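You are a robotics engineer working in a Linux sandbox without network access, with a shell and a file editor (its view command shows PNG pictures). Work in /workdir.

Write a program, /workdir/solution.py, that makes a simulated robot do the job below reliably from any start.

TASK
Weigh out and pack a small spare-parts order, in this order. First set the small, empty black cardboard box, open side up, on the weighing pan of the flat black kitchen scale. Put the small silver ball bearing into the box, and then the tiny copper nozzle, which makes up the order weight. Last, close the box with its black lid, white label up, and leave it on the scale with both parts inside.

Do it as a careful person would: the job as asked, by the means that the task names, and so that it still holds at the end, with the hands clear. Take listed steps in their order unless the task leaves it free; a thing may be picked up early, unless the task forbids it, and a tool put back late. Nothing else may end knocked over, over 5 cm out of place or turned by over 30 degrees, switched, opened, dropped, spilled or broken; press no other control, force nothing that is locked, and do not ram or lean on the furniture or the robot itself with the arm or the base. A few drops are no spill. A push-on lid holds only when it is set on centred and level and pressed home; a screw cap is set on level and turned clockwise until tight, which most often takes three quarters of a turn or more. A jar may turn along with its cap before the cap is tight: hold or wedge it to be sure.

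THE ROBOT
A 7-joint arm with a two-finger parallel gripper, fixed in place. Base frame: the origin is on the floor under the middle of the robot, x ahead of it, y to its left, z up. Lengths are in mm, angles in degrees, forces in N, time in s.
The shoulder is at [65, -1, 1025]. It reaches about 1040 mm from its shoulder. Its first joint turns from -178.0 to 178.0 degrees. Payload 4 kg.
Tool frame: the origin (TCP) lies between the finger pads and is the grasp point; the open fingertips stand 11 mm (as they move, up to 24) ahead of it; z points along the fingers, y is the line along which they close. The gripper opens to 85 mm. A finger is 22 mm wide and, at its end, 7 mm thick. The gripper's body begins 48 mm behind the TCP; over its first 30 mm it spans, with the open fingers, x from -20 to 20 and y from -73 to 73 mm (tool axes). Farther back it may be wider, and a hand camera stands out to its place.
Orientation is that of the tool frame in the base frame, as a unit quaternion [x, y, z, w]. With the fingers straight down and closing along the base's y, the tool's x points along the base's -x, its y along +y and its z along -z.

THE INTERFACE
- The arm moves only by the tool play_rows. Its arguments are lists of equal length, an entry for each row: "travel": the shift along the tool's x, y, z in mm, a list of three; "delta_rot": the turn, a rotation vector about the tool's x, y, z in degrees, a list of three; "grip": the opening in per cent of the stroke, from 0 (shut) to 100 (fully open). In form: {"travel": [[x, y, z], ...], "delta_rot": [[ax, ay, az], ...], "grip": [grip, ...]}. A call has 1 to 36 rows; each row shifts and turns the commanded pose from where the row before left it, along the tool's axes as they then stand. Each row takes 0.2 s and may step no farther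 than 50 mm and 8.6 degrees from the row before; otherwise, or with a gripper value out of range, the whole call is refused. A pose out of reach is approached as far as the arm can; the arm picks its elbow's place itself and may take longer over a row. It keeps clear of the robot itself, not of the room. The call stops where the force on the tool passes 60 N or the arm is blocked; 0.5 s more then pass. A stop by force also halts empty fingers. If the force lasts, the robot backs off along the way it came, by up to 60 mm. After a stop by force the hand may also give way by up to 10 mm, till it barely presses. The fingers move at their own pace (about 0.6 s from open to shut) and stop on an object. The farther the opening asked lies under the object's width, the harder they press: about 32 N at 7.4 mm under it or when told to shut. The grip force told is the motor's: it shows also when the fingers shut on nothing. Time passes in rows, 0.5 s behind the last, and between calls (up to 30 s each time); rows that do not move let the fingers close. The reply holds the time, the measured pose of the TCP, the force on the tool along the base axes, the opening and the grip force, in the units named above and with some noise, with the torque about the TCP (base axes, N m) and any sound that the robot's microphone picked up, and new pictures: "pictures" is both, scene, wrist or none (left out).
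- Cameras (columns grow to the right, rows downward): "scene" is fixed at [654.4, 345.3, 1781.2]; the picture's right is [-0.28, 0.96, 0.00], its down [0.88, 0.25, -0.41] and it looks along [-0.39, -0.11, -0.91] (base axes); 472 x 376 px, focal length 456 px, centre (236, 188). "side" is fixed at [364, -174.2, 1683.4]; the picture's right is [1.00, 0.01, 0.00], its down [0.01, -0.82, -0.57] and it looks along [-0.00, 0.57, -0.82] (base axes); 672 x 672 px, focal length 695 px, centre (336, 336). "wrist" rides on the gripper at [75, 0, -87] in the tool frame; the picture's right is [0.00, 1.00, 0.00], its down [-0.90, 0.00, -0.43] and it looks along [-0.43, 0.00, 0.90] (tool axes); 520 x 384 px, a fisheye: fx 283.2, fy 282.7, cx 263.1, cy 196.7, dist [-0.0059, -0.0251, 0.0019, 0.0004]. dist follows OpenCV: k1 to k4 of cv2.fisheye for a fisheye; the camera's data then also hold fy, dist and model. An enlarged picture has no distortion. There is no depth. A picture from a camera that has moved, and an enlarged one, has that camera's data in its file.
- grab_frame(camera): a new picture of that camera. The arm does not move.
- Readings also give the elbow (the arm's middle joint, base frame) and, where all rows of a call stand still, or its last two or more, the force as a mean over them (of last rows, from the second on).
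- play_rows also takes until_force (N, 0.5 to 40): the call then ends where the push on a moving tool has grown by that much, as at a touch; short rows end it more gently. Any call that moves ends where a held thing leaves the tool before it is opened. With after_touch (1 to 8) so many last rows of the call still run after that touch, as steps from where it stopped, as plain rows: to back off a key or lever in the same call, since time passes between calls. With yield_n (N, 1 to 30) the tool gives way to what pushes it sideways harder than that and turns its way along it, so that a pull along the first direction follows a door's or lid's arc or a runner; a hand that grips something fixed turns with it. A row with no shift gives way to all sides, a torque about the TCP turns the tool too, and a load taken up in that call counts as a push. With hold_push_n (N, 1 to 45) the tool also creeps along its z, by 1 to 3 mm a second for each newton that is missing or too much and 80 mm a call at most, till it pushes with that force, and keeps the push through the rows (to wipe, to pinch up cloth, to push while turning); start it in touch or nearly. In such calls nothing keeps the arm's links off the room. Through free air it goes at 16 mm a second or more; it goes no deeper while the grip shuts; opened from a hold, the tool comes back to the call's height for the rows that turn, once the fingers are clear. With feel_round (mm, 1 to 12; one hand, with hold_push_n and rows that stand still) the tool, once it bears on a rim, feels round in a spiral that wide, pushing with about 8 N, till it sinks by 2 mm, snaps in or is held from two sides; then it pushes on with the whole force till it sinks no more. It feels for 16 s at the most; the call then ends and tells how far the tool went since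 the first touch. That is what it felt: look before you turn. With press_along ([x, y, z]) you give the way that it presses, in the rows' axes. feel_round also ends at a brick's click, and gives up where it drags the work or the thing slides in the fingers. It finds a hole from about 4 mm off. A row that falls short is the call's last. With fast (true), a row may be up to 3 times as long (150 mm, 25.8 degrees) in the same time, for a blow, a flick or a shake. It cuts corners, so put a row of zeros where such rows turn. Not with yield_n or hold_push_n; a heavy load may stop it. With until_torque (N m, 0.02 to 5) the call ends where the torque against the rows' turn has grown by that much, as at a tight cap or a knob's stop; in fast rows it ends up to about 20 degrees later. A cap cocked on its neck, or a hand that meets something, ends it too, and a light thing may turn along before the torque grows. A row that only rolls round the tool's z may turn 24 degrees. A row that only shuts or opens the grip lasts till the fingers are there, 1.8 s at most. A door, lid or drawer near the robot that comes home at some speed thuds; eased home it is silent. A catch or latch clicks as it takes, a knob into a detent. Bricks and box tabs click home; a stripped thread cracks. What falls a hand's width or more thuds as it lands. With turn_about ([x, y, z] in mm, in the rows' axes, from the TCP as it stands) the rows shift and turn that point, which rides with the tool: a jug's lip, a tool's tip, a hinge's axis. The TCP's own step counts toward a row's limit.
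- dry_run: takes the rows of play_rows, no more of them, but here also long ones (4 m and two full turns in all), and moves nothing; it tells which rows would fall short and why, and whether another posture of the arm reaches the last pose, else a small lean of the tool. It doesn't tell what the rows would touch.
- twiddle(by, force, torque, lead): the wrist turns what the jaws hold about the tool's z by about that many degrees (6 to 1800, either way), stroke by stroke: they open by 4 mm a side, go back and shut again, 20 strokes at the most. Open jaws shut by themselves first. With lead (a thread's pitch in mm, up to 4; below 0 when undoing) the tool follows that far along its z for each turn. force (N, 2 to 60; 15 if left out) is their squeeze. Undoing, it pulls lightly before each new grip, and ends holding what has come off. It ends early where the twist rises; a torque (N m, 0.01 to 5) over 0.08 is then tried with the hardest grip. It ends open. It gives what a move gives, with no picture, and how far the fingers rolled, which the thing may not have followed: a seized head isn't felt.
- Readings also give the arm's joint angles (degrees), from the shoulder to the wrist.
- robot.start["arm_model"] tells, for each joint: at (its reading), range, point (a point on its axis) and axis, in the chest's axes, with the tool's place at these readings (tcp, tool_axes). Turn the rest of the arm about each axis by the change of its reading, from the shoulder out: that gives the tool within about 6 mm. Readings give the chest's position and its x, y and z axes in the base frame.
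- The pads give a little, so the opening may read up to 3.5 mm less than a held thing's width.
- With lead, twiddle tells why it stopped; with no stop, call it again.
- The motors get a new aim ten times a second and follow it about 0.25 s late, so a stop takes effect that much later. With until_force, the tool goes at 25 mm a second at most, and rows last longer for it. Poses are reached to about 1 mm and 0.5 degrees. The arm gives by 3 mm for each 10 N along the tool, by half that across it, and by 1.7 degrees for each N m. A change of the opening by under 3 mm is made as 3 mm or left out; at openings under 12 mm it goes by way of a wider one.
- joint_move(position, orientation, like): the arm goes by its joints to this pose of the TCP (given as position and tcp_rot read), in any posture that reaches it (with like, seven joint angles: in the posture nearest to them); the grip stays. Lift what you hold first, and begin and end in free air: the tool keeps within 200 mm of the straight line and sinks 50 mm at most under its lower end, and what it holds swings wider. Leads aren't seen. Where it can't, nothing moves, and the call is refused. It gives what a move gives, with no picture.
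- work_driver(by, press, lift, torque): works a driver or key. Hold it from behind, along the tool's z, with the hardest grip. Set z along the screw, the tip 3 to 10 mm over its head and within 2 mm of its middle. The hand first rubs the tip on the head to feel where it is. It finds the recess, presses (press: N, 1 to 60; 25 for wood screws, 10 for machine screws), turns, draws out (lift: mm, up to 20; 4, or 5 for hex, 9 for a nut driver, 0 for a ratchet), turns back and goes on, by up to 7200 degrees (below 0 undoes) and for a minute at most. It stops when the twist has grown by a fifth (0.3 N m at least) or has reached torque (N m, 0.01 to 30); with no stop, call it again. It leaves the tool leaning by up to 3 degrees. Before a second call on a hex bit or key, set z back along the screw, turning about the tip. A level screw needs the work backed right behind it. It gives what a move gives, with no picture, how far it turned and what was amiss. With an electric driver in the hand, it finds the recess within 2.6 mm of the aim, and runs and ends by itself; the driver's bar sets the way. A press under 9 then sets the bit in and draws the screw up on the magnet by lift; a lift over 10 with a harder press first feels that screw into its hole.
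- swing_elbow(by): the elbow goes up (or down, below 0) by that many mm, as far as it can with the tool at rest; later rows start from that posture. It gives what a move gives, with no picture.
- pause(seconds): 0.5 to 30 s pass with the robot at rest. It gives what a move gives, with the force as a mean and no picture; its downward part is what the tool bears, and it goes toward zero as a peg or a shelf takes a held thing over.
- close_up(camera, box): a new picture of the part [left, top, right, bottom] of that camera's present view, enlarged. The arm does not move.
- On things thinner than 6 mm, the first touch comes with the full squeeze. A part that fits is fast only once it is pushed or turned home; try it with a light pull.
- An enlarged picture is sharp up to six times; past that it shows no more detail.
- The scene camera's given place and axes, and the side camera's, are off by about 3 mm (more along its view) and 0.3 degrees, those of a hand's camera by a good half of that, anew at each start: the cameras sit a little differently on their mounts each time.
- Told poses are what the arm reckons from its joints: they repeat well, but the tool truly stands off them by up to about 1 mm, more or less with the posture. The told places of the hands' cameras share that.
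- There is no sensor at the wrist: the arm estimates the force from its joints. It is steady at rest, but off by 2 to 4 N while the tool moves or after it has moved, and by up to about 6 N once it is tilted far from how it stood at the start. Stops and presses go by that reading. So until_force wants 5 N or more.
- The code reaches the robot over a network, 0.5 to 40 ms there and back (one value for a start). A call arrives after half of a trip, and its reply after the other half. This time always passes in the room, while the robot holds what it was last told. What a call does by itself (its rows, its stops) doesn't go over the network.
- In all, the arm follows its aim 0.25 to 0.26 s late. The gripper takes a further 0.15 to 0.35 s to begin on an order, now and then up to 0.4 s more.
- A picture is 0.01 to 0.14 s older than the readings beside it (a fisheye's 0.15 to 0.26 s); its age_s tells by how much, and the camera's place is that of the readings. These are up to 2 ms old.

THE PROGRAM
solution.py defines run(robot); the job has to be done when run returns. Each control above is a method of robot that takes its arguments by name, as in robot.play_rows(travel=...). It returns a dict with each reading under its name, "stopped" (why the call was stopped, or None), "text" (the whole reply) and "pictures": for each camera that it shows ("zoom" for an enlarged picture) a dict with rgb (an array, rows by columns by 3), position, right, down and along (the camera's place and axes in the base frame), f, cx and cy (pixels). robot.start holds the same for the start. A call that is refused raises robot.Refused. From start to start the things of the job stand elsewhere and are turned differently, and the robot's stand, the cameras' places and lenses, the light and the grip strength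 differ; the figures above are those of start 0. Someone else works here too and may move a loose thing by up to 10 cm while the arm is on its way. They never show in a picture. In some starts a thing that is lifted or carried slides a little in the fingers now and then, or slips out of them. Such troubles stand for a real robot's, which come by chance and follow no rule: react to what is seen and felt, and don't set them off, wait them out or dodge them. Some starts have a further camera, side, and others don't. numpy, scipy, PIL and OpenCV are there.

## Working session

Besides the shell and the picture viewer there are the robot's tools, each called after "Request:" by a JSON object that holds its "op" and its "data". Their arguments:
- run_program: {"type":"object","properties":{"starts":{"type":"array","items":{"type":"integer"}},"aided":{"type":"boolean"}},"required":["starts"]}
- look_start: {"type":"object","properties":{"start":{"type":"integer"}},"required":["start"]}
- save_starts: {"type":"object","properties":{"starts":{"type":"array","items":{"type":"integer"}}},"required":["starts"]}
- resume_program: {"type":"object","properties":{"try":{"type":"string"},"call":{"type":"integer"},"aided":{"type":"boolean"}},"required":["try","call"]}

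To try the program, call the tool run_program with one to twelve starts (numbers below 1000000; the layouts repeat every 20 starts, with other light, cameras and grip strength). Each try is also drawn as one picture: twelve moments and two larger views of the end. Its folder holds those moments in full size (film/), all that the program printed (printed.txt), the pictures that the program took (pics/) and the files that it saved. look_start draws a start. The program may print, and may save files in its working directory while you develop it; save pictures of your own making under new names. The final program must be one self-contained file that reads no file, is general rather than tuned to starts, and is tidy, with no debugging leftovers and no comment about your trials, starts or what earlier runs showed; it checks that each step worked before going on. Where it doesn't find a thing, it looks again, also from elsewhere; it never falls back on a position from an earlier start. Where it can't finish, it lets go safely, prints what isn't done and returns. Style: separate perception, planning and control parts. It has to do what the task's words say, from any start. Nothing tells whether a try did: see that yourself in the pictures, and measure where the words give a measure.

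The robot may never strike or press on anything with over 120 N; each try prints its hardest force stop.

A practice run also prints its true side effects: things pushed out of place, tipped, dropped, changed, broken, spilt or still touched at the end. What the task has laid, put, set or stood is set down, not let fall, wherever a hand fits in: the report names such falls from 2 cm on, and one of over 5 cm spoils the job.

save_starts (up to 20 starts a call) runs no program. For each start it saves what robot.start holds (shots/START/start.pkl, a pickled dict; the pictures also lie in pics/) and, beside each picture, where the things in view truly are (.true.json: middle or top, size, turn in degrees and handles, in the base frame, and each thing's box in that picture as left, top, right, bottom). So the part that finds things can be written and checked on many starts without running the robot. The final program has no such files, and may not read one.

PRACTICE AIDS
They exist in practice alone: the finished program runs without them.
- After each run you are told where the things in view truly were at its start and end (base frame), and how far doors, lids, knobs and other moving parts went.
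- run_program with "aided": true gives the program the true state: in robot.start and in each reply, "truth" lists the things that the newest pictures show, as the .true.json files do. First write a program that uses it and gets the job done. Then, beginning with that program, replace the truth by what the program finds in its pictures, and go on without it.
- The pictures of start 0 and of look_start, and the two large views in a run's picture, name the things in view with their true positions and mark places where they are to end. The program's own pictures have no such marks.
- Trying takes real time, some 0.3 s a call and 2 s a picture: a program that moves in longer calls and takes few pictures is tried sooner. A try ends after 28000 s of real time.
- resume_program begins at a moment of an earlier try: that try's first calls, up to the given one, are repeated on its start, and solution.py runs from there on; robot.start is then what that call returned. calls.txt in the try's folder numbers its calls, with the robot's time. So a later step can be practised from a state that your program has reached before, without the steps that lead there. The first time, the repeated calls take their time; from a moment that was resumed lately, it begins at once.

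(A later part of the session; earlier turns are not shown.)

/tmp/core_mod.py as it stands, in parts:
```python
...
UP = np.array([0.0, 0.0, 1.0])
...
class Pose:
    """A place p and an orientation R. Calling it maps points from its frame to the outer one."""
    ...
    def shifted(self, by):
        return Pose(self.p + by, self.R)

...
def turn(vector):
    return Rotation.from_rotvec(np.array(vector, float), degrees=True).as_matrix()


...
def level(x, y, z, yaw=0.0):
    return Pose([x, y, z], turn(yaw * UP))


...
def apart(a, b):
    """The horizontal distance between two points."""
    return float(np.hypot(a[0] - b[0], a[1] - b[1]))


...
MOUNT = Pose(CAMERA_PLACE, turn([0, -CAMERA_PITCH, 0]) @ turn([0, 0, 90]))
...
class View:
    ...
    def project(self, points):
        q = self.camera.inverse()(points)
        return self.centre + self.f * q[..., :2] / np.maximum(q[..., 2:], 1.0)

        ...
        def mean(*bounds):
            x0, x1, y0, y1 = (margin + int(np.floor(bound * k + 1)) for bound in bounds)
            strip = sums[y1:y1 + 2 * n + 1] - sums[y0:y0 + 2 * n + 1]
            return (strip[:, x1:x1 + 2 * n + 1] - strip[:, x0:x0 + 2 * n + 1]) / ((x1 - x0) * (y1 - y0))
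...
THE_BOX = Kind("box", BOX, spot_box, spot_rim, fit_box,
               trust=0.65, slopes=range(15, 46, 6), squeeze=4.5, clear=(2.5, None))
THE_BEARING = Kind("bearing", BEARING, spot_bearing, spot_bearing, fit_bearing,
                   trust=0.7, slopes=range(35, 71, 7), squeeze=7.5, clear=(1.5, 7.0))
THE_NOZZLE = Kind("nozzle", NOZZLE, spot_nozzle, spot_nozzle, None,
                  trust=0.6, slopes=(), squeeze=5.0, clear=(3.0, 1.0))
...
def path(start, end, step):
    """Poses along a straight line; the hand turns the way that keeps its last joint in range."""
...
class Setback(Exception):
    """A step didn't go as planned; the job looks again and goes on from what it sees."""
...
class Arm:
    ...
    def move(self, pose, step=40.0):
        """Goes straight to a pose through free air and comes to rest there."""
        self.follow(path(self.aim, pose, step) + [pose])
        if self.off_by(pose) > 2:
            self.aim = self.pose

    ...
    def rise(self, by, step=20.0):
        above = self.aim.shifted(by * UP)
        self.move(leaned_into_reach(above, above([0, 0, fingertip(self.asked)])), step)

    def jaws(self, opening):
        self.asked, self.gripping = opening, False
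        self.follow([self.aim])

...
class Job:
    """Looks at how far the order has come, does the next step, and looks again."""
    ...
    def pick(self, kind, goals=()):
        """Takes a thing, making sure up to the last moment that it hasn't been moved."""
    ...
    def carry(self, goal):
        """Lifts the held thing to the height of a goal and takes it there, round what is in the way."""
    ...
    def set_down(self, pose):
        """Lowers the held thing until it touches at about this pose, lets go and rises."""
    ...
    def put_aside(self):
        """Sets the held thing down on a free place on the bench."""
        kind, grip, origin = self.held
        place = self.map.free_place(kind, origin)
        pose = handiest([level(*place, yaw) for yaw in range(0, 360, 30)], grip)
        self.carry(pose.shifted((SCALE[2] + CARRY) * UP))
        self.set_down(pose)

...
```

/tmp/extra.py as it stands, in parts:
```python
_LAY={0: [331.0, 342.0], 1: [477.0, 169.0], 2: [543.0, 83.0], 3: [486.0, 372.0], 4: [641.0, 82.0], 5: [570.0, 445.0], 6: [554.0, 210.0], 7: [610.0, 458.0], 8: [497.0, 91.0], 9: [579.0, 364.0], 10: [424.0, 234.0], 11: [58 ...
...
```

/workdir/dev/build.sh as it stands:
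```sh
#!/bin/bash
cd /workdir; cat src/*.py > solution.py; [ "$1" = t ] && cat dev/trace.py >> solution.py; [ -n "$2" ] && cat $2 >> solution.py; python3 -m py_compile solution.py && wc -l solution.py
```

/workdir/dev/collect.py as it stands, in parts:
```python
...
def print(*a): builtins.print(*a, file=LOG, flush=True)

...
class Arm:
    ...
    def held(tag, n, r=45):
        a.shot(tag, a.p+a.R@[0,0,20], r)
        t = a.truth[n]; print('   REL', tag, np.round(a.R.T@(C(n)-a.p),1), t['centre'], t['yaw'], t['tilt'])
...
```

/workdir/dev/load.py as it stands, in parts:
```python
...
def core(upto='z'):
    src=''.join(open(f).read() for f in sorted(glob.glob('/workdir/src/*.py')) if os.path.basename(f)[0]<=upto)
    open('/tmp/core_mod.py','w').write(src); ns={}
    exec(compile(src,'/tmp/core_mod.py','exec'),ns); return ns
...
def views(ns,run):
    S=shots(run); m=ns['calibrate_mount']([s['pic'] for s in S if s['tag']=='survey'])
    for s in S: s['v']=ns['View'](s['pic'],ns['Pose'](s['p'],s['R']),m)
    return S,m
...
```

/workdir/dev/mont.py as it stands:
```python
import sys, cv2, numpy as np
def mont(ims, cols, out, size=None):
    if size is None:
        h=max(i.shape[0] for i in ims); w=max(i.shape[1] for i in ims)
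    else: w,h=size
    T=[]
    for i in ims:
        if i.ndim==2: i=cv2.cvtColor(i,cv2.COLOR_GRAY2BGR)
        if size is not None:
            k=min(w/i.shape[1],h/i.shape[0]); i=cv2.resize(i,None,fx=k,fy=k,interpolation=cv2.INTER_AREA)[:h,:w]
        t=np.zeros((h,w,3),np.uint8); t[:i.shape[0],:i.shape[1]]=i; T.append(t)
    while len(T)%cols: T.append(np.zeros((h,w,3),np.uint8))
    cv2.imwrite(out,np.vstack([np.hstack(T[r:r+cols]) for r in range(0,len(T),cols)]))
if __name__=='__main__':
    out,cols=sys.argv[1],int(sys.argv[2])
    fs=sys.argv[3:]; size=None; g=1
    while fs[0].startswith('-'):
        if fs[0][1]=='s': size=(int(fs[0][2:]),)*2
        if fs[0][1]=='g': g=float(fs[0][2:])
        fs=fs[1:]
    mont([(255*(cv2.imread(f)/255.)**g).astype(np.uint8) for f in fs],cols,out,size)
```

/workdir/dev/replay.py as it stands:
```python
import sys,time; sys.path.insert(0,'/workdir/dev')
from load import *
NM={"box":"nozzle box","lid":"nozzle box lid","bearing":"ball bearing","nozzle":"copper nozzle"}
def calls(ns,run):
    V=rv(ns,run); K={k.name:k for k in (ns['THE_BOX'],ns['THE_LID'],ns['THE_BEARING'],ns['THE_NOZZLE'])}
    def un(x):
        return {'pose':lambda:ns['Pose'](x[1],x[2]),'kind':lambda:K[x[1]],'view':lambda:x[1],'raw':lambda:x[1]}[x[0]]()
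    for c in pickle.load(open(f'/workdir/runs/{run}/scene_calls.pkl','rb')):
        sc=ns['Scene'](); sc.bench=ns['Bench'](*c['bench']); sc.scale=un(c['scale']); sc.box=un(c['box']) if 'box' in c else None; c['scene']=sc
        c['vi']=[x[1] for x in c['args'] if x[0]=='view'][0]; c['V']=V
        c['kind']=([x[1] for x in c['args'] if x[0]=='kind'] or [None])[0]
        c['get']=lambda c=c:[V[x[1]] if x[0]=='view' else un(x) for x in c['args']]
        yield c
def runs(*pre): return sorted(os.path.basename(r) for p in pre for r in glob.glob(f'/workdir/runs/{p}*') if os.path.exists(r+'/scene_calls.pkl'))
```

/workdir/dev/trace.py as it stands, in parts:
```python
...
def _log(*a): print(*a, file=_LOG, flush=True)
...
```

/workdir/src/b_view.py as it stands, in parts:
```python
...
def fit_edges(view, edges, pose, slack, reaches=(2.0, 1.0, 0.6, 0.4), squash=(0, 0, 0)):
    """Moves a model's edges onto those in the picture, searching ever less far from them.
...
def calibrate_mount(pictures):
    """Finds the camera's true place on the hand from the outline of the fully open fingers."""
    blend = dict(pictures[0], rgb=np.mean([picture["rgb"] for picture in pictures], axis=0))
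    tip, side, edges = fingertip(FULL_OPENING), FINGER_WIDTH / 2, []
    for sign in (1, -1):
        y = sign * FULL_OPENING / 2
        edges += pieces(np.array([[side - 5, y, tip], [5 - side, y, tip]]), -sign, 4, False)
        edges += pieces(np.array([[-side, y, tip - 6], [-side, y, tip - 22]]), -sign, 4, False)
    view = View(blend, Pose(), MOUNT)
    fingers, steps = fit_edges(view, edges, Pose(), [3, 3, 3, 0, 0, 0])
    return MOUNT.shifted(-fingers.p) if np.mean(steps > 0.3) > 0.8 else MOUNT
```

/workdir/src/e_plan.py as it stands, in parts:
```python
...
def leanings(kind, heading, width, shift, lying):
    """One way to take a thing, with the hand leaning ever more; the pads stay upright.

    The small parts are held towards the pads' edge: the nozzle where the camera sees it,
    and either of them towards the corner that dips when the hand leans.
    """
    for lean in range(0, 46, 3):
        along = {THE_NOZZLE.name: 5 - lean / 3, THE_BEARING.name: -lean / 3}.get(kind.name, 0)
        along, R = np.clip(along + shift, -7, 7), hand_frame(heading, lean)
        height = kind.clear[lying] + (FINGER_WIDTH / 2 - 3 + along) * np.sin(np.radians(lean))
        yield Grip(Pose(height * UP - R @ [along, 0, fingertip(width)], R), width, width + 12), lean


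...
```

```bash
cd /workdir; cat dev/t_mount.py | head -40; cat > dev/t_mount2.py <<'EOF'
from load import *
ns=core(); g=type('G',(),ns)
import re
seen=set()
for d in sorted(glob.glob('/workdir/runs/01*')):
    run=os.path.basename(d); st=run.split('start')[1]
    if st in seen or not os.path.exists(d+'/views.pkl'): continue
    seen.add(st)
    V=pickle.load(open(d+'/views.pkl','rb'))[:7]
    pics=[dict(v['pic'],rgb=cv2.imdecode(v['pic']['rgb'],1)) for v in V]
    # V0 is the blend
    blend=pics[0]
    tip, side, edges = ns['fingertip'](85.), 11, []
    for sign in (1, -1):
        y = sign * 42.5
        edges += ns['pieces'](np.array([[side - 5, y, tip], [5 - side, y, tip]]), -sign, 4, False)
        edges += ns['pieces'](np.array([[-side, y, tip - 6], [-side, y, tip - 22]]), -sign, 4, False)
    view=ns['View'](blend,ns['Pose'](),ns['MOUNT'])
    out=[]
    for reaches in ((2,1,.6,.4),(4,3,2,1,.6,.4)):
        f,s=ns['fit_edges'](view,edges,ns['Pose'](),[3,3,3,0,0,0],reaches)
        out.append(f"{-f.p} {np.mean(s>0.3):.2f} med{np.median(s):.2f}")
    log=open(d+'/log.txt').read()
    print(run,*out,re.search(r'measure_bench.*-> \(([\d.]+)',log).group(1))
EOF
cd dev; python3 t_mount2.py
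```

```text
from load import *
globals().update(core())
np.set_printoptions(precision=2,suppress=True,linewidth=200)
for i in (0,1,3,12):
    st=pickle.load(open(f'shots/{i}/start.pkl','rb')); T=Pose(st['position'],Rotation.from_quat(st['tcp_rot']).as_matrix()); p=st['pictures']['wrist']
    C=T.inverse()@Pose(p['position'],np.array([p[k] for k in('right','down','along')]).T)
    print(i,C.p,(C.R.T*100).ravel(),p['f'],p['cx'],p['cy'],p['rgb'].shape, st['tcp_rot'])
for s in shots('008_start3')[4:24]:
    p=s['pic'];T=Pose(s['p'],s['R'])
    C=T.inverse()@Pose(p['position'],np.array([p[k] for k in('right','down','along')]).T)
    print(s['tag'],C.p,(C.R.T*100).ravel(),p['f'],p['cx'],p['cy'],p['age_s'])
010_start1 [-1.86  0.28 -1.03] 1.00 med4.07 [-1.86  0.28 -1.03] 1.00 med4.07 877.95
010_start2 [ 0.09  0.17 -2.62] 1.00 med4.66 [ 0.09  0.17 -2.62] 1.00 med4.66 878.33
010_start3 [-1.99 -0.1   0.55] 0.86 med3.64 [-1.99 -0.1   0.55] 0.86 med3.64 877.30
010_start4 [-2.37 -1.06  2.77] 0.86 med3.34 [-2.37 -1.06  2.77] 0.86 med3.34 877.59
010_start5 [-2.31 -1.51  3.59] 0.86 med3.65 [-2.31 -1.51  3.59] 0.86 med3.65 876.14
010_start6 [ 1.11 -0.34  0.47] 0.86 med3.66 [ 1.11 -0.34  0.47] 0.86 med3.66 877.06
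011_start10 [-2.16  1.07  1.83] 0.86 med2.91 [-2.16  1.07  1.83] 0.86 med2.91 878.57
011_start11 [ 0.   -0.3  -1.52] 0.86 med3.65 [ 0.   -0.3  -1.52] 0.86 med3.65 876.81
011_start12 [ 0.68  0.29 -0.23] 0.86 med4.91 [ 0.68  0.29 -0.23] 0.86 med4.90 877.89
011_start7 [0.34 0.43 1.37] 0.86 med4.30 [0.34 0.43 1.37] 0.86 med4.30 876.86
011_start8 [-1.31  0.87  1.79] 0.86 med4.47 [-1.31  0.87  1.79] 0.86 med4.47 877.60
011_start9 [-1.06  0.44  2.1 ] 0.86 med3.89 [-1.06  0.44  2.1 ] 0.86 med3.89 878.24
012_start13 [ 0.29 -0.67 -2.28] 0.93 med3.38 [ 0.29 -0.67 -2.28] 0.93 med3.38 875.88
012_start14 [-1.3  -0.5   0.89] 0.86 med3.89 [-1.3  -0.5   0.89] 0.86 med3.89 877.20
012_start15 [-0.67  0.21  2.64] 0.79 med3.03 [-0.67  0.21  2.64] 0.79 med3.04 880.71
012_start16 [-1.84 -0.44 -1.02] 1.00 med4.10 [-1.84 -0.44 -1.02] 1.00 med4.10 877.43
012_start17 [ 0.12 -1.47  1.26] 0.86 med3.90 [ 0.12 -1.47  1.26] 0.86 med3.90 877.83
012_start18 [ 1.13 -0.99 -0.44] 0.86 med3.01 [ 1.13 -0.99 -0.44] 0.86 med3.01 878.72
012_start19 [-2.45 -0.41  0.81] 0.86 med3.76 [-2.45 -0.41  0.81] 0.86 med3.76 878.68
017_start120 [ 0.16 -1.04 -1.16] 0.86 med3.50 [ 0.16 -1.04 -1.16] 0.86 med3.50 877.04
017_start121 [ 0.08  1.54 -1.9 ] 1.00 med4.40 [ 0.08  1.54 -1.9 ] 1.00 med4.40 875.88
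017_start122 [-1.42 -1.99  1.06] 0.86 med3.42 [-1.42 -1.99  1.06] 0.86 med3.42 875.47
017_start123 [-2.58  0.42 -0.9 ] 1.00 med3.29 [-2.58  0.42 -0.91] 1.00 med3.29 877.94
017_start124 [-3.05  1.61  1.66] 0.86 med3.43 [-3.05  1.61  1.66] 0.86 med3.43 878.20
017_start125 [0.37 0.47 0.52] 0.86 med3.26 [0.37 0.47 0.52] 0.86 med3.26 876.31
017_start126 [ 2.43  1.25 -2.26] 0.86 med3.89 [ 2.43  1.25 -2.26] 0.86 med3.88 877.16
017_start127 [0.14 1.03 0.24] 0.86 med3.55 [0.14 1.03 0.24] 0.86 med3.55 880.22
017_start128 [-0.62  0.37  0.24] 0.86 med4.09 [-0.62  0.37  0.24] 0.86 med4.09 877.71
017_start129 [-0.09  2.   -0.13] 0.86 med3.77 [-0.09  2.   -0.13] 0.86 med3.77 875.40
017_start130 [-0.26 -0.9   4.97] 0.71 med4.17 [-0.26 -0.9   4.97] 0.71 med4.17 884.27
017_start131 [-3.01  0.43  2.4 ] 0.86 med3.99 [-3.01  0.43  2.4 ] 0.86 med3.99 878.94
```

```bash
cd /workdir; cat > dev/t_mount3.py <<'EOF'
from load import *
ns=core(); g=type('G',(),ns)
seen=set(); rng=np.random.default_rng(0)
res={}
for d in sorted(glob.glob('/workdir/runs/01*')):
    run=os.path.basename(d); st=run.split('start')[1]
    if st in seen or not os.path.exists(d+'/views.pkl'): continue
    seen.add(st)
    v=pickle.load(open(d+'/views.pkl','rb'))[0]
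    blend=dict(v['pic'],rgb=cv2.imdecode(v['pic']['rgb'],1))
    tip, side, edges = ns['fingertip'](85.), 11, []
    for sign in (1, -1):
        y = sign * 42.5
        edges += ns['pieces'](np.array([[side - 5, y, tip], [5 - side, y, tip]]), -sign, 4, False)
        edges += ns['pieces'](np.array([[-side, y, tip - 6], [-side, y, tip - 22]]), -sign, 4, False)
    view=ns['View'](blend,ns['Pose'](),ns['MOUNT'])
    f0,s=ns['fit_edges'](view,edges,ns['Pose'](),[3,3,3,0,0,0])
    if st in('130','15','3','1'): print(run,s.round(1),blend['rgb'].shape, view.project(f0(edges[6][1])))
    for reaches,sl in (((2,1,.6,.4),3),((4,3,2,1,.6,.4),3),((4,3,2,1,.6,.4),5),((6,4,3,2,1,.6,.4),5)):
        for t in range(12):
            off=rng.normal(size=3); off*=7/np.linalg.norm(off)
            f,s=ns['fit_edges'](view,edges,f0.shifted(off),[sl]*3+[0,0,0],reaches)
            res.setdefault((reaches,sl),[]).append((np.linalg.norm(f.p-f0.p),np.mean(s>0.3)))
for k,v in res.items():
    v=np.array(v); bad=v[:,0]>0.5; print(k,bad.mean(),np.sort(v[bad,1])[-5:],np.median(v[:,0]))
EOF
cd dev; python3 t_mount3.py
```

```text
010_start1 [3.6 3.7 3.7 4.4 4.1 4.1 3.3 4.2 4.  4.  4.4 4.5 4.6 3.1] (520, 520, 3) [419.16 525.99]
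010_start3 [3.7 3.8 3.7 3.5 3.6 3.6 0.  3.6 3.6 3.7 4.  3.8 3.5 0. ] (520, 520, 3) [422.85 530.4 ]
012_start15 [2.9 2.7 2.8 3.4 3.1 0.  0.  3.1 3.1 3.2 3.6 3.7 2.1 0. ] (520, 520, 3) [423.75 540.58]
017_start130 [4.4 4.5 4.6 4.5 3.3 0.  0.  4.6 4.3 4.7 4.  3.5 0.  0. ] (520, 520, 3) [431.23 549.31]
((2, 1, 0.6, 0.4), 3) 0.13978494623655913 [0.57 0.57 0.57 0.57 0.71] 0.011069970773674014
((4, 3, 2, 1, 0.6, 0.4), 3) 0.010752688172043012 [0.43 0.43 0.43 0.43] 0.010160076233110396
((4, 3, 2, 1, 0.6, 0.4), 5) 0.013440860215053764 [0.43 0.43 0.43 0.43 0.43] 0.004803736080127416
((6, 4, 3, 2, 1, 0.6, 0.4), 5) 0.008064516129032258 [0.43 0.43 0.43] 0.004424240665039079
```

```bash
cd /workdir; python3 - <<'EOF'
import re
s=open('src/b_view.py').read()
s=s.replace('''    fingers, steps = fit_edges(view, edges, Pose(), [3, 3, 3, 0, 0, 0])
    return MOUNT.shifted(-fingers.p) if np.mean(steps > 0.3) > 0.8 else MOUNT''','''    fingers, steps = fit_edges(view, edges, Pose(), (4, 4, 4, 0, 0, 0), (4, 3, 2, 1, 0.6, 0.4))
    return MOUNT.shifted(-fingers.p) if np.mean(steps > 0.3) > 0.5 else MOUNT''')
open('src/b_view.py','w').write(s)
EOF
cat dev/t_acc.py; grep -v "^   #" runs/017_start123/log.txt | cut -c1-230 | sed -n 1,200p | grep -n -i "nozzle" | head -50
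```

```text
from replay import *
from multiprocessing import Pool
ns=core('f'); kind=sys.argv[1]
def one(run):
    out=[]
    for c in calls(ns,run):
        if c['kind']!=kind or (c['name']=='find' and len(c['args'])>4): continue
        a=c['get'](); r=getattr(c['scene'],c['name'])(*a); sc=1
        if r is not None and c['name']=='find': sc,r=r
        t=true(ns,c,NM[kind]); v=a[1]
        d=np.linalg.norm(v.camera.p-t.p)
        if r is None: out.append(f"{c['vi']}{c['name'][0]}:None"); continue
        e=r.p-t.p
        out.append(f"{c['vi']}{c['name'][0]}{'P' if t.p[2]>890 else ''}{d:.0f}:({e[0]:.1f},{e[1]:.1f},{e[2]:.1f})"+(f"s{sc:.2f}" if sc<0.95 else ""))
    return run[:3]+run[9:]+' '+' '.join(out)
if __name__=='__main__':
    cv2.setNumThreads(1)
    for l in Pool(4).map(one,runs(*sys.argv[2:])): print(l)
56:glimpse( nozzle V1) -> None 0.1s TRUE [558.0, 501.0, 886.0] y-29.0 t0 foot880.0
57:glimpse( nozzle V2) -> None 0.1s TRUE [558.0, 501.0, 886.0] y-29.0 t0 foot880.0
58:glimpse( nozzle V3) -> 0.92[560.2 502.1 879.8 y76.6 t0.0] 0.1s TRUE [558.0, 501.0, 886.0] y-29.0 t0 foot880.0
59:glimpse( nozzle V4) -> 0.92[558.8 500.9 879.8 y59.6 t0.0] 0.1s TRUE [558.0, 501.0, 886.0] y-29.0 t0 foot880.0
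60:glimpse( nozzle V5) -> 0.85[558.8 502.7 879.8 y-149.3 t0.0] 0.1s TRUE [558.0, 501.0, 886.0] y-29.0 t0 foot880.0
61:glimpse( nozzle V6) -> 0.96[560.9 502.8 879.8 y-178.6 t0.0] 0.1s TRUE [558.0, 501.0, 886.0] y-29.0 t0 foot880.0
62:find( nozzle V26 [560.9 502.8 879.8] 16 True) -> 1.00[558.7 502.4 879.8 y145.5 t0.0] 0.0s TRUE [558.0, 501.0, 886.0] y-29.0 t0 foot880.0
63:find( nozzle V27 [558.7 502.4 879.8] 12) -> 1.00[558.5 502.2 879.8 y84.7 t0.0] 0.0s TRUE [558.0, 501.0, 886.0] y-29.0 t0 foot880.0
64:locate( nozzle) -> ([558.5 502.2 879.8 y84.7 t0.0],V26) 0.4s TRUE [558.0, 501.0, 886.0] y-29.0 t0 foot880.0
66:plan_grip(nozzle [558.5 502.2 879.8 y84.7 t0.0] arr(1680, 3) 879.78 () False ()) -> grip[-5.6 0.0 28.8 y0.0 t6.0]w8.0 0.2s TRUE [558.0, 501.0, 886.0] y-29.0 t0 foot880.0
67:confirm( nozzle V29 [558.5 502.2 879.8 y84.7 t0.0]) -> [558.5 501.2 879.8 y84.7 t0.0] 0.0s TRUE [558.0, 501.0, 886.0] y-29.0 t0 foot880.0
68:confirm( nozzle V30 [558.5 501.2 879.8 y84.7 t0.0]) -> [558.6 501.0 879.8 y84.7 t0.0] 0.0s TRUE [558.0, 501.0, 886.0] y-29.0 t0 foot880.0
69:pick( nozzle) -> None 0.8s TRUE [559.0, 501.0, 886.0] y-33.0 t2 foot880.0
70:plan_drop(nozzle grip[-5.6 0.0 28.8 y0.0 t6.0]w8.0 [445.1 546.5 897.6 y45.1 t0.0] ([445.8 540.8 899.6 y45.1 t0.0])) -> [451.6 555.2 932.7 y45.1 t0.0] 0.0s TRUE [559.0, 501.0, 886.0] y-33.0 t2 foot880.0
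80:find( nozzle V34 [511.1 497.2 925.5] 16 True) -> None 0.0s TRUE [573.0, 500.0, 883.0] y-107.0 t86 foot880.0
81:find( nozzle V34 [511.1 497.2 925.5] 120 True) -> 1.00[572.9 499.8 879.8 y161.0 t0.0] 0.0s TRUE [573.0, 500.0, 883.0] y-107.0 t86 foot880.0
82:find( nozzle V35 [572.9 499.8 879.8] 16 True) -> 0.98[573.8 500.6 879.8 y156.8 t0.0] 0.0s TRUE [573.0, 500.0, 883.0] y-107.0 t86 foot880.0
83:find( nozzle V36 [573.8 500.6 879.8] 12) -> 1.00[573.5 500.5 879.8 y163.1 t0.0] 0.0s TRUE [573.0, 500.0, 883.0] y-107.0 t86 foot880.0
84:locate( nozzle) -> ([573.5 500.5 879.8 y163.1 t0.0],V35) 0.1s TRUE [573.0, 500.0, 883.0] y-107.0 t86 foot880.0
86:plan_grip(nozzle [573.5 500.5 879.8 y163.1 t0.0] arr(1778, 3) 879.78 () True ()) -> grip[6.2 -0.0 27.2 y180.0 t12.0]w8.0 0.2s TRUE [573.0, 500.0, 883.0] y-107.0 t86 foot880.0
87:confirm( nozzle V38 [573.5 500.5 879.8 y163.1 t0.0]) -> [573.1 500.1 879.8 y163.1 t0.0] 0.0s TRUE [573.0, 500.0, 883.0] y-107.0 t86 foot880.0
88:confirm( nozzle V39 [573.1 500.1 879.8 y163.1 t0.0]) -> [573.5 500.0 879.8 y163.1 t0.0] 0.0s TRUE [573.0, 500.0, 883.0] y-107.0 t86 foot880.0
89:pick( nozzle) RAISED Setback stopped in row 1: the held thing left the tool; the commanded pose is now the measured one TRUE [574.0, 501.0, 884.0] y-104.0 t85 foot879.0
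97:find( nozzle V43 [573.5 500.5 879.8] 16 True) -> 0.98[575.4 501.5 879.8 y162.1 t0.0] 0.0s TRUE [574.0, 501.0, 883.0] y-104.0 t86 foot880.0
98:find( nozzle V44 [575.4 501.5 879.8] 12) -> 1.00[575.2 501.5 879.8 y165.1 t0.0] 0.0s TRUE [574.0, 501.0, 883.0] y-104.0 t86 foot880.0
99:locate( nozzle) -> ([575.2 501.5 879.8 y165.1 t0.0],V43) 0.1s TRUE [574.0, 501.0, 883.0] y-104.0 t86 foot880.0
101:plan_grip(nozzle [575.2 501.5 879.8 y165.1 t0.0] arr(1710, 3) 879.78 () True ([567.6 502.3 907.0 y-16.9 t12.0])) -> grip[12.1 -0.0 27.2 y180.0 t12.0]w8.0 0.2s TRUE [574.0, 501.0, 883.0] y-104.0 t86 foot880.0
102:confirm( nozzle V46 [575.2 501.5 879.8 y165.1 t0.0]) -> [574.5 501.3 879.8 y165.1 t0.0] 0.0s TRUE [574.0, 501.0, 883.0] y-104.0 t86 foot880.0
103:confirm( nozzle V47 [574.5 501.3 879.8 y165.1 t0.0]) -> [574.3 501.7 879.8 y165.1 t0.0] 0.0s TRUE [574.0, 501.0, 883.0] y-104.0 t86 foot880.0
104:pick( nozzle) RAISED Setback the fingers missed the nozzle TRUE [575.0, 502.0, 883.0] y-104.0 t86 foot880.0
112:find( nozzle V51 [575.2 501.5 879.8] 16 True) -> 0.98[574.6 502.3 879.8 y161.9 t0.0] 0.0s TRUE [575.0, 502.0, 883.0] y-104.0 t86 foot880.0
113:find( nozzle V52 [574.6 502.3 879.8] 12) -> 1.00[574.5 502.2 879.8 y165.6 t0.0] 0.0s TRUE [575.0, 502.0, 883.0] y-104.0 t86 foot880.0
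114:locate( nozzle) -> ([574.5 502.2 879.8 y165.6 t0.0],V51) 0.0s TRUE [575.0, 502.0, 883.0] y-104.0 t86 foot880.0
116:plan_grip(nozzle [574.5 502.2 879.8 y165.6 t0.0] arr(1767, 3) 879.78 () True ([567.6 502.3 907.0 y-16.9 t12.0],[563.5 504.6 907.0 y-14.9 t12.0])) -> grip[0.7 -0.0 27.3 y180.0 t15.0]w8.0 0.1s TRUE [575.0, 502.0, 883.0] y-104.0 t86 
117:confirm( nozzle V54 [574.5 502.2 879.8 y165.6 t0.0]) -> [574.6 502.2 879.8 y165.6 t0.0] 0.0s TRUE [575.0, 502.0, 883.0] y-104.0 t86 foot880.0
118:confirm( nozzle V55 [574.6 502.2 879.8 y165.6 t0.0]) -> [575.1 501.6 879.8 y165.6 t0.0] 0.0s TRUE [575.0, 502.0, 883.0] y-104.0 t86 foot880.0
119:pick( nozzle) -> None 0.4s TRUE [575.0, 502.0, 884.0] y-107.0 t89 foot879.0
120:plan_drop(nozzle grip[0.7 -0.0 27.3 y180.0 t15.0]w8.0 [445.2 546.4 897.7 y45.1 t0.0] ([446.0 540.7 899.7 y45.1 t0.0])) -> [449.4 555.7 932.7 y-44.9 t0.0] 0.0s TRUE [575.0, 502.0, 884.0] y-107.0 t89 foot879.0
125:plan_drop(nozzle grip[0.7 -0.0 27.3 y180.0 t15.0]w8.0 [444.4 546.4 898.6 y45.0 t0.0] ([445.1 540.8 900.6 y45.0 t0.0])) -> [448.6 555.7 933.7 y-45.0 t0.0] 0.0s TRUE [399.0, 593.0, 924.0] y-127.0 t104 foot918.0
131:contents( V60) -> {bearing[447.2 541.7 899.3 y44.8 t0.0],nozzle[443.7 562.3 899.3 y133.5 t0.0]} 0.0s
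148:contents( V65) -> {bearing[446.5 540.7 898.0 y44.9 t0.0],nozzle[443.4 561.7 898.0 y132.9 t0.0]} 0.0s
```

```bash
cd /workdir; awk '/plan_grip\(nozzle/{n++} n>=2 && n<=4' runs/017_start123/log.txt | grep "^   #" | cut -c1-170 | head -42; cat runs/017_start123/calls.txt | sed -n 1,3p
```

```text
   #93 play_ n12 [567.2 502.1 948.8 y-17.0 t12.2] w20.4/0.2 F[0.6, 0.2, -0.7] j3=3.9 j4=22.3 t103.7  
   #95 play_ n3 [567.3 502.0 927.0 y-17.0 t12.2] w20.4/0.0 F[1.0, -0.8, -0.7] j3=3.9 j4=27.3 t104.8  
   #96 play_ n5 [567.4 502.0 906.9 y-17.0 t12.2] w20.4/0.1 F[-0.2, -2.7, 0.2] j3=3.9 j4=30.8 t106.3  
   #98 play_ n2 [567.5 502.0 906.8 y-17.0 t12.2] w20.4/0.1 F[-0.4, -3.2, -0.2] j3=3.9 j4=30.8 t107.3  
   #99 play_ n1 [567.8 502.5 910.5 y-17.2 t12.1] w0.0/7.8 F[2.1, -1.3, 2.0] j3=3.8 j4=31.1 t110.0 stopped in row 1: the held thing left the tool; th 
   #100 play_ n4 [567.2 502.4 952.2 y-17.1 t12.2] w1.9/0.1 F[1.7, -0.4, -1.5] j3=4.0 j4=23.0 t111.5  
   #101 play_ n14 [427.1 520.9 1028.7 y54.9 t25.6] w85.1/0.0 F[0.5, 0.0, -1.4] j3=-17.2 j4=76.9 t114.8  
   #105 play_ n5 [552.0 479.3 1028.4 y44.6 t25.5] w85.1/0.0 F[-0.6, -1.2, -1.7] j3=-13.8 j4=64.9 t117.2  
   #109 play_ n12 [563.1 505.1 947.9 y-14.9 t12.0] w20.4/0.1 F[0.7, -0.1, -0.6] j3=4.4 j4=24.7 t120.6  
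   #111 play_ n3 [562.0 504.6 926.2 y-14.8 t12.1] w20.4/0.0 F[1.6, -0.2, -0.6] j3=4.4 j4=29.9 t121.7  
   #112 play_ n2 [563.9 503.7 927.5 y-14.8 t12.0] w20.4/0.1 F[0.6, 0.7, 0.1] j3=4.4 j4=29.2 t122.7  
   #113 play_ n2 [563.1 505.5 927.5 y-14.8 t12.0] w20.4/0.1 F[1.4, 1.1, 0.0] j3=4.5 j4=27.5 t123.6  
   #114 play_ n5 [562.7 505.0 906.9 y-14.7 t12.0] w20.4/0.1 F[1.0, -0.2, 1.4] j3=4.5 j4=31.2 t125.1  
   #116 play_ n2 [562.7 505.0 907.0 y-14.7 t12.0] w20.4/0.0 F[0.4, 0.4, 1.5] j3=4.5 j4=31.3 t126.0  
   #117 play_ n1 [562.8 505.2 908.9 y-14.8 t12.2] w0.0/27.4 F[0.1, -1.2, 3.5] j3=4.5 j4=31.7 t127.7  
   #118 play_ n1 [562.5 504.8 906.1 y-14.8 t11.7] w20.0/0.0 F[2.0, -0.4, 0.7] j3=4.3 j4=31.7 t128.8  
   #119 play_ n4 [562.6 505.4 948.8 y-14.8 t11.7] w20.0/0.0 F[0.1, -0.6, 0.5] j3=4.4 j4=23.5 t130.1  
   #120 play_ n13 [427.5 523.0 1029.5 y54.6 t25.4] w85.1/0.1 F[-0.6, -2.2, -0.1] j3=-15.6 j4=76.0 t133.2  
   #124 play_ n5 [553.0 480.8 1028.6 y44.4 t25.1] w85.1/0.2 F[1.3, -1.0, -0.8] j3=-12.5 j4=63.7 t136.0  
   #128 play_ n12 [573.5 502.6 948.4 y-14.4 t14.9] w20.4/0.0 F[1.3, -1.6, -0.6] j3=6.5 j4=25.3 t139.2  
   #130 play_ n3 [573.9 502.4 926.8 y-14.4 t14.9] w20.4/0.1 F[-0.4, -0.7, -0.1] j3=6.5 j4=29.6 t140.4  
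   #131 play_ n5 [574.0 502.3 906.5 y-14.4 t14.9] w20.4/0.1 F[0.8, -1.3, 0.1] j3=6.6 j4=32.7 t141.9  
   #133 play_ n2 [575.0 502.0 907.1 y-14.4 t14.9] w20.4/0.0 F[0.0, -1.7, 0.2] j3=6.5 j4=32.6 t142.9  
   #134 play_ n1 [575.2 502.2 908.5 y-14.5 t14.8] w6.7/33.7 F[0.3, -2.4, 3.6] j3=6.5 j4=32.6 t144.2  
   #135 play_ n4 [574.4 502.5 948.7 y-14.5 t14.8] w6.7/33.3 F[1.6, -0.5, -0.5] j3=6.6 j4=25.4 t145.5  
   #136 play_ n4 [522.4 529.4 948.7 y-14.5 t14.7] w6.7/17.4 F[1.4, 0.3, 1.2] j3=6.9 j4=31.4 t147.5  
   #137 play_ n7 [403.7 588.3 947.8 y-45.2 t0.2] w6.7/17.8 F[0.2, -0.3, -1.5] j3=4.8 j4=22.9 t149.4  
   #139 play_ n4 [448.7 556.2 952.4 y-45.0 t0.1] w6.7/16.9 F[2.1, -1.2, -1.8] j3=4.8 j4=24.0 t151.6  
   #140 play_ n2 [448.7 556.4 948.2 y-45.0 t0.1] w6.7/17.4 F[2.9, -2.0, -1.1] j3=4.8 j4=25.0 t152.5  
   #141 play_ n2 [448.1 555.2 947.3 y-45.0 t0.2] w6.7/17.1 F[1.9, -1.3, -0.3] j3=4.8 j4=25.9 t153.4  
   #142 play_ n2 [449.8 556.2 947.9 y-45.0 t0.1] w6.7/17.1 F[2.5, -0.3, 0.3] j3=4.8 j4=24.8 t154.3  
   #144 play_ n10 [449.1 556.5 933.7 y-45.2 t0.2] w6.7/17.6 F[0.9, -2.0, -1.0] j3=4.7 j4=29.2 t157.0  
   #145 play_ n1 [449.1 556.4 933.6 y-45.2 t0.2] w11.1/0.1 F[1.0, -1.8, -1.0] j3=4.7 j4=29.3 t158.4  
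   #146 play_ n4 [448.4 555.7 975.8 y-45.2 t2.1] w11.1/0.1 F[0.7, -2.2, -0.5] j3=4.7 j4=27.1 t159.7  
   #147 play_ n17 [427.8 521.8 1029.0 y55.1 t25.6] w85.1/0.1 F[1.0, -0.1, 0.0] j3=-18.6 j4=76.6 t163.7  
   #151 play_ n10 [590.7 244.0 1028.4 y24.5 t25.6] w85.1/0.0 F[-0.5, -1.0, -1.5] j3=-10.5 j4=88.3 t171.1  
   #154 play_ n12 [618.4 263.1 946.1 y81.1 t0.3] w57.4/0.1 F[0.9, -3.7, -0.3] j3=-20.8 j4=53.2 t174.2  
   #156 play_ n3 [618.4 262.3 925.4 y81.0 t0.4] w57.4/0.1 F[0.5, -0.7, 2.1] j3=-20.7 j4=55.2 t176.2  
   #157 play_ n2 [617.0 262.0 923.4 y81.5 t0.4] w57.4/0.0 F[0.0, -1.1, 0.8] j3=-20.7 j4=56.5 t177.8  
   #158 play_ n2 [617.6 263.1 925.4 y81.5 t0.5] w57.4/0.3 F[1.1, -2.3, -0.8] j3=-20.7 j4=56.0 t178.8  
   #159 play_ n5 [618.1 262.9 905.0 y81.5 t0.3] w57.4/0.0 F[2.1, -0.4, 0.1] j3=-20.5 j4=58.0 t180.3  
   #161 play_ n2 [617.8 263.2 905.6 y81.1 t0.3] w57.4/0.1 F[1.1, -0.8, 0.3] j3=-20.5 j4=57.5 t181.3  
1 6.0 s joint_move
2 6.9 s play_rows
3 6.9 s close_up
```

```bash
cd /workdir; cat dev/inject.py dev/sc3.py; head -c 600 dev/layouts.py
```

```text
# ---- dev: drop a thing on purpose, to practise recovery
def _layout(start):
    for t in start["truth"]:
        if t["name"] == "nozzle box":
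            return min(_LAY, key=lambda i: apart(_LAY[i], t["centre"]))
_carry, _state = Job.carry, {}
def _carry2(self, goal):
    sc = _state.get("sc")
    if sc and self.held.kind.name == sc[0]:
        _state["sc"] = None
        name, frame, x, y, yaw = sc
        base = {"scale": self.scene.scale, "box": self.scene.box, "bearing": self.scene.inside.get("bearing")}[frame]
        if frame == "box": base = min(both_ways(base), key=lambda p: abs(nearest(p.yaw - 45, 0)))
        p = base([x, y, 0]); p[2] = self.scene.pan.p[2] + (12 if name == "box" else CARRY)
        g = handiest(both_ways(level(*p, base.yaw + yaw)), self.held.grip)
        _carry(self, g)
        self.arm.jaws(self.held.grip.width + 5)
        _log("INJECTED", sc)
        raise Setback(f"injected {sc}")
    return _carry(self, goal)
Job.carry = _carry2
_run2 = run
def run(robot):
    _state["sc"] = _SC.get(_layout(robot.start))
    _run2(robot)
_SC = {7: ("bearing","scale",-112,10,0), 16: ("nozzle","bearing",1.5,1,0), 2: ("bearing","box",-31,0,0), 3: ("bearing","box",0,-16,0), 4: ("bearing","box",22,0,0),
       5: ("bearing","box",0,26,0)}
_LAY={0: [331.0, 342.0], 1: [477.0, 169.0], 2: [543.0, 83.0], 3: [486.0, 372.0], 4: [641.0, 82.0], 5: [570.0, 445.0], 6: [554.0, 210.0], 7: [610.0, 458.0], 8: [497.0, 91.0], 9: [579.0, 364.0], 10: [424.0, 234.0], 11: [586.0, 282.0], 12: [365.0, 367.0], 13: [579.0, 362.0], 14: [548.0, 572.0], 15: [441.0, 320.0], 16: [553.0, 392.0], 17: [533.0, 393.0], 18: [569.0, 561.0], 19: [599.0, 322.0]}
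```

```bash
cd /workdir; python3 - <<'EOF'
s=open('src/e_plan.py').read()
s=s.replace('''    The small parts are held towards the pads' edge: the nozzle where the camera sees it,
    and either of them towards the corner that dips when the hand leans.
    """
    for lean in range(0, 46, 3):
        along = {THE_NOZZLE.name: 5 - lean / 3, THE_BEARING.name: -lean / 3}.get(kind.name, 0)
''','''    The small parts are held towards the pads' edge: the nozzle where the camera sees it,
    and either of them, the more the flatter it lies, towards the corner that dips when the hand leans.
    """
    for lean in range(0, 46, 3):
        along = {THE_NOZZLE.name: 5 - lean / (1 if lying else 3), THE_BEARING.name: -lean / 3}.get(kind.name, 0)
''')
open('src/e_plan.py','w').write(s)
EOF
cat > dev/moved.py <<'EOF'
import pickle,glob,sys,os,numpy as np
for d in sorted(sum((glob.glob(f'/workdir/runs/{p}*') for p in sys.argv[1:]),[])):
    if not os.path.exists(d+'/scene_calls.pkl'): continue
    C=pickle.load(open(d+'/scene_calls.pkl','rb')); last={}; out=[]
    for i,c in enumerate(C):
        for n,t in c['truth'].items():
            p=np.array(t['centre'])
            if n in last and np.linalg.norm(p-last[n])>8 and abs(p[2]-last[n][2])<2 : out.append(f"{n}@{i}/{len(C)}:{np.linalg.norm(p-last[n]):.0f}z{p[2]:.0f}")
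            last[n]=p
    pr=open(d+'/printed.txt').read().strip().split('\n')
    print(os.path.basename(d),out,[l[14:50] for l in pr[:-1]])
EOF
python3 dev/moved.py 010 011 012 017
```

```text
Traceback (most recent call last):
  File "/workdir/dev/moved.py", line 7, in <module>
    p=np.array(t['centre'])
               ~^^^^^^^^^^
KeyError: 'centre'
```

```bash
cd /workdir; sed -i "s/p=np.array(t\['centre'\])/p=np.array(t.get('centre',[0,0,0]))/" dev/moved.py; python3 dev/moved.py 010 011 012 017
```

```text
011_start10 [] []
011_start11 [] []
011_start12 ['ball bearing@28/90:226z883', 'nozzle box lid@77/90:25z886'] ['the thing slipped out of the fingers', 'the thing slipped out of the fingers', 'the thing slipped out of the fingers']
011_start4 [] ['there is nothing under the box.']
011_start6 ['ball bearing@28/70:260z883'] ['the thing slipped out of the fingers']
011_start7 [] []
011_start8 [] []
011_start9 ['nozzle box@12/89:59z887', 'ball bearing@36/89:318z883', 'nozzle box lid@76/89:157z886'] ['the box has moved.', 'the thing slipped out of the fingers', 'the thing slipped out of the fingers']
012_start13 ['ball bearing@29/72:120z883'] ['the thing slipped out of the fingers']
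012_start14 [] []
012_start15 ['nozzle box@63/68:8z905'] []
012_start16 ['nozzle box@12/72:55z887'] ['the box has moved.']
012_start17 ['ball bearing@27/73:71z883', 'ball bearing@28/73:15z883'] ['the bearing has moved.']
012_start18 [] []
012_start19 ['nozzle box@12/72:60z887', 'nozzle box@13/72:20z887'] ['the box has moved.']
017_start120 [] []
017_start121 [] []
017_start122 ['nozzle box@11/70:55z887'] ['the box has moved.']
017_start123 [] ['the thing slipped out of the fingers', 'stopped in row 1: the held thing lef', 'the fingers missed the nozzle.']
017_start124 [] []
017_start125 ['nozzle box@11/70:72z887', 'nozzle box@12/70:26z887'] ['the box has moved.']
017_start126 [] []
017_start127 [] []
017_start128 [] []
017_start129 ['ball bearing@28/82:360z883'] ['the thing slipped out of the fingers', 'the thing slipped out of the fingers']
017_start130 [] ['the fingers missed the bearing.', 'the fingers missed the bearing.', 'the fingers missed the bearing.', 'the fingers missed the bearing.', 'the fingers missed the bearing.', 'the fingers missed the bearing.', 'the fingers missed the bearing.', 'the fingers missed the bearing.', 'the fingers missed the bearing.', 'the fingers missed the bearing.', 'the fingers missed the bearing.', 'the fingers missed the bearing.', 'the fingers missed the bearing.', 'the fingers missed the bearing.']
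017_start131 [] ['the thing slipped out of the fingers']
```

```bash
cd /workdir; cat > dev/inject2.py <<'EOF'

# ---- dev: troubles on purpose, to practise recovery
_MODE = {0: "lie", 5: "lie", 7: "lie", 14: "lie", 18: "lie", 9: "lie", 1: "scale", 2: "scale", 3: "boxoff", 4: "boxoff2", 6: "blind", 8: "boxshift"}
def _layout(start):
    for t in start["truth"]:
        if t["name"] == "nozzle box":
            return min(_LAY, key=lambda i: apart(_LAY[i], t["centre"]))
_carry, _state = Job.carry, {}
def _carry2(self, goal):
    m = _state.get("m")
    if m == "lie" and self.held.kind is THE_NOZZLE:
        _state["m"] = None
        self.arm.rise(30)
        self.arm.move(Pose(self.arm.aim.p, self.arm.aim.R @ turn([0, 14, 0])))
        self.arm.jaws(15)
        _log("INJECTED", m)
        raise Setback("injected")
    if m == "scale" and self.held.kind is THE_BOX:
        pass
    return _carry(self, goal)
Job.carry = _carry2
_sb = Job.set_box
def _sb2(self):
    if _state.get("m") == "scale":
        _state["m"] = None
        self.scene.scale = self.scene.scale.shifted(np.array([-50, 55, 0.0]) * (1 if _state["l"] == 1 else -0.6))
        _log("INJECTED scale")
    return _sb(self)
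Job.set_box = _sb2
_pi = Job.put_in
def _pi2(self, kind):
    _pi(self, kind)
    m = _state.get("m")
    if (m in ("boxoff", "boxshift") and kind is THE_BEARING) or (m == "boxoff2" and kind is THE_NOZZLE):
        _state["m"] = None
        box, place = self.scene.box, self.places["box"]
        self.pick(THE_BOX)
        if m == "boxshift":
            g = self.held.origin @ level(35, 30, 0, 20); self.carry(g.shifted(12 * UP)); self.set_down(g)
        else:
            self.put_aside()
        self.scene.box, self.places["box"] = box, place
        _log("INJECTED", m)
Job.put_in = _pi2
_run2 = run
def run(robot):
    global THE_NOZZLE
    _state["l"] = _layout(robot.start); _state["m"] = _MODE.get(_state["l"])
    if _state["m"] == "blind": THE_NOZZLE = THE_NOZZLE._replace(trust=5)
    _run2(robot)
EOF
cat dev/layouts.py dev/inject2.py > /tmp/extra.py; dev/build.sh t /tmp/extra.py
```

```text
1436 solution.py
```

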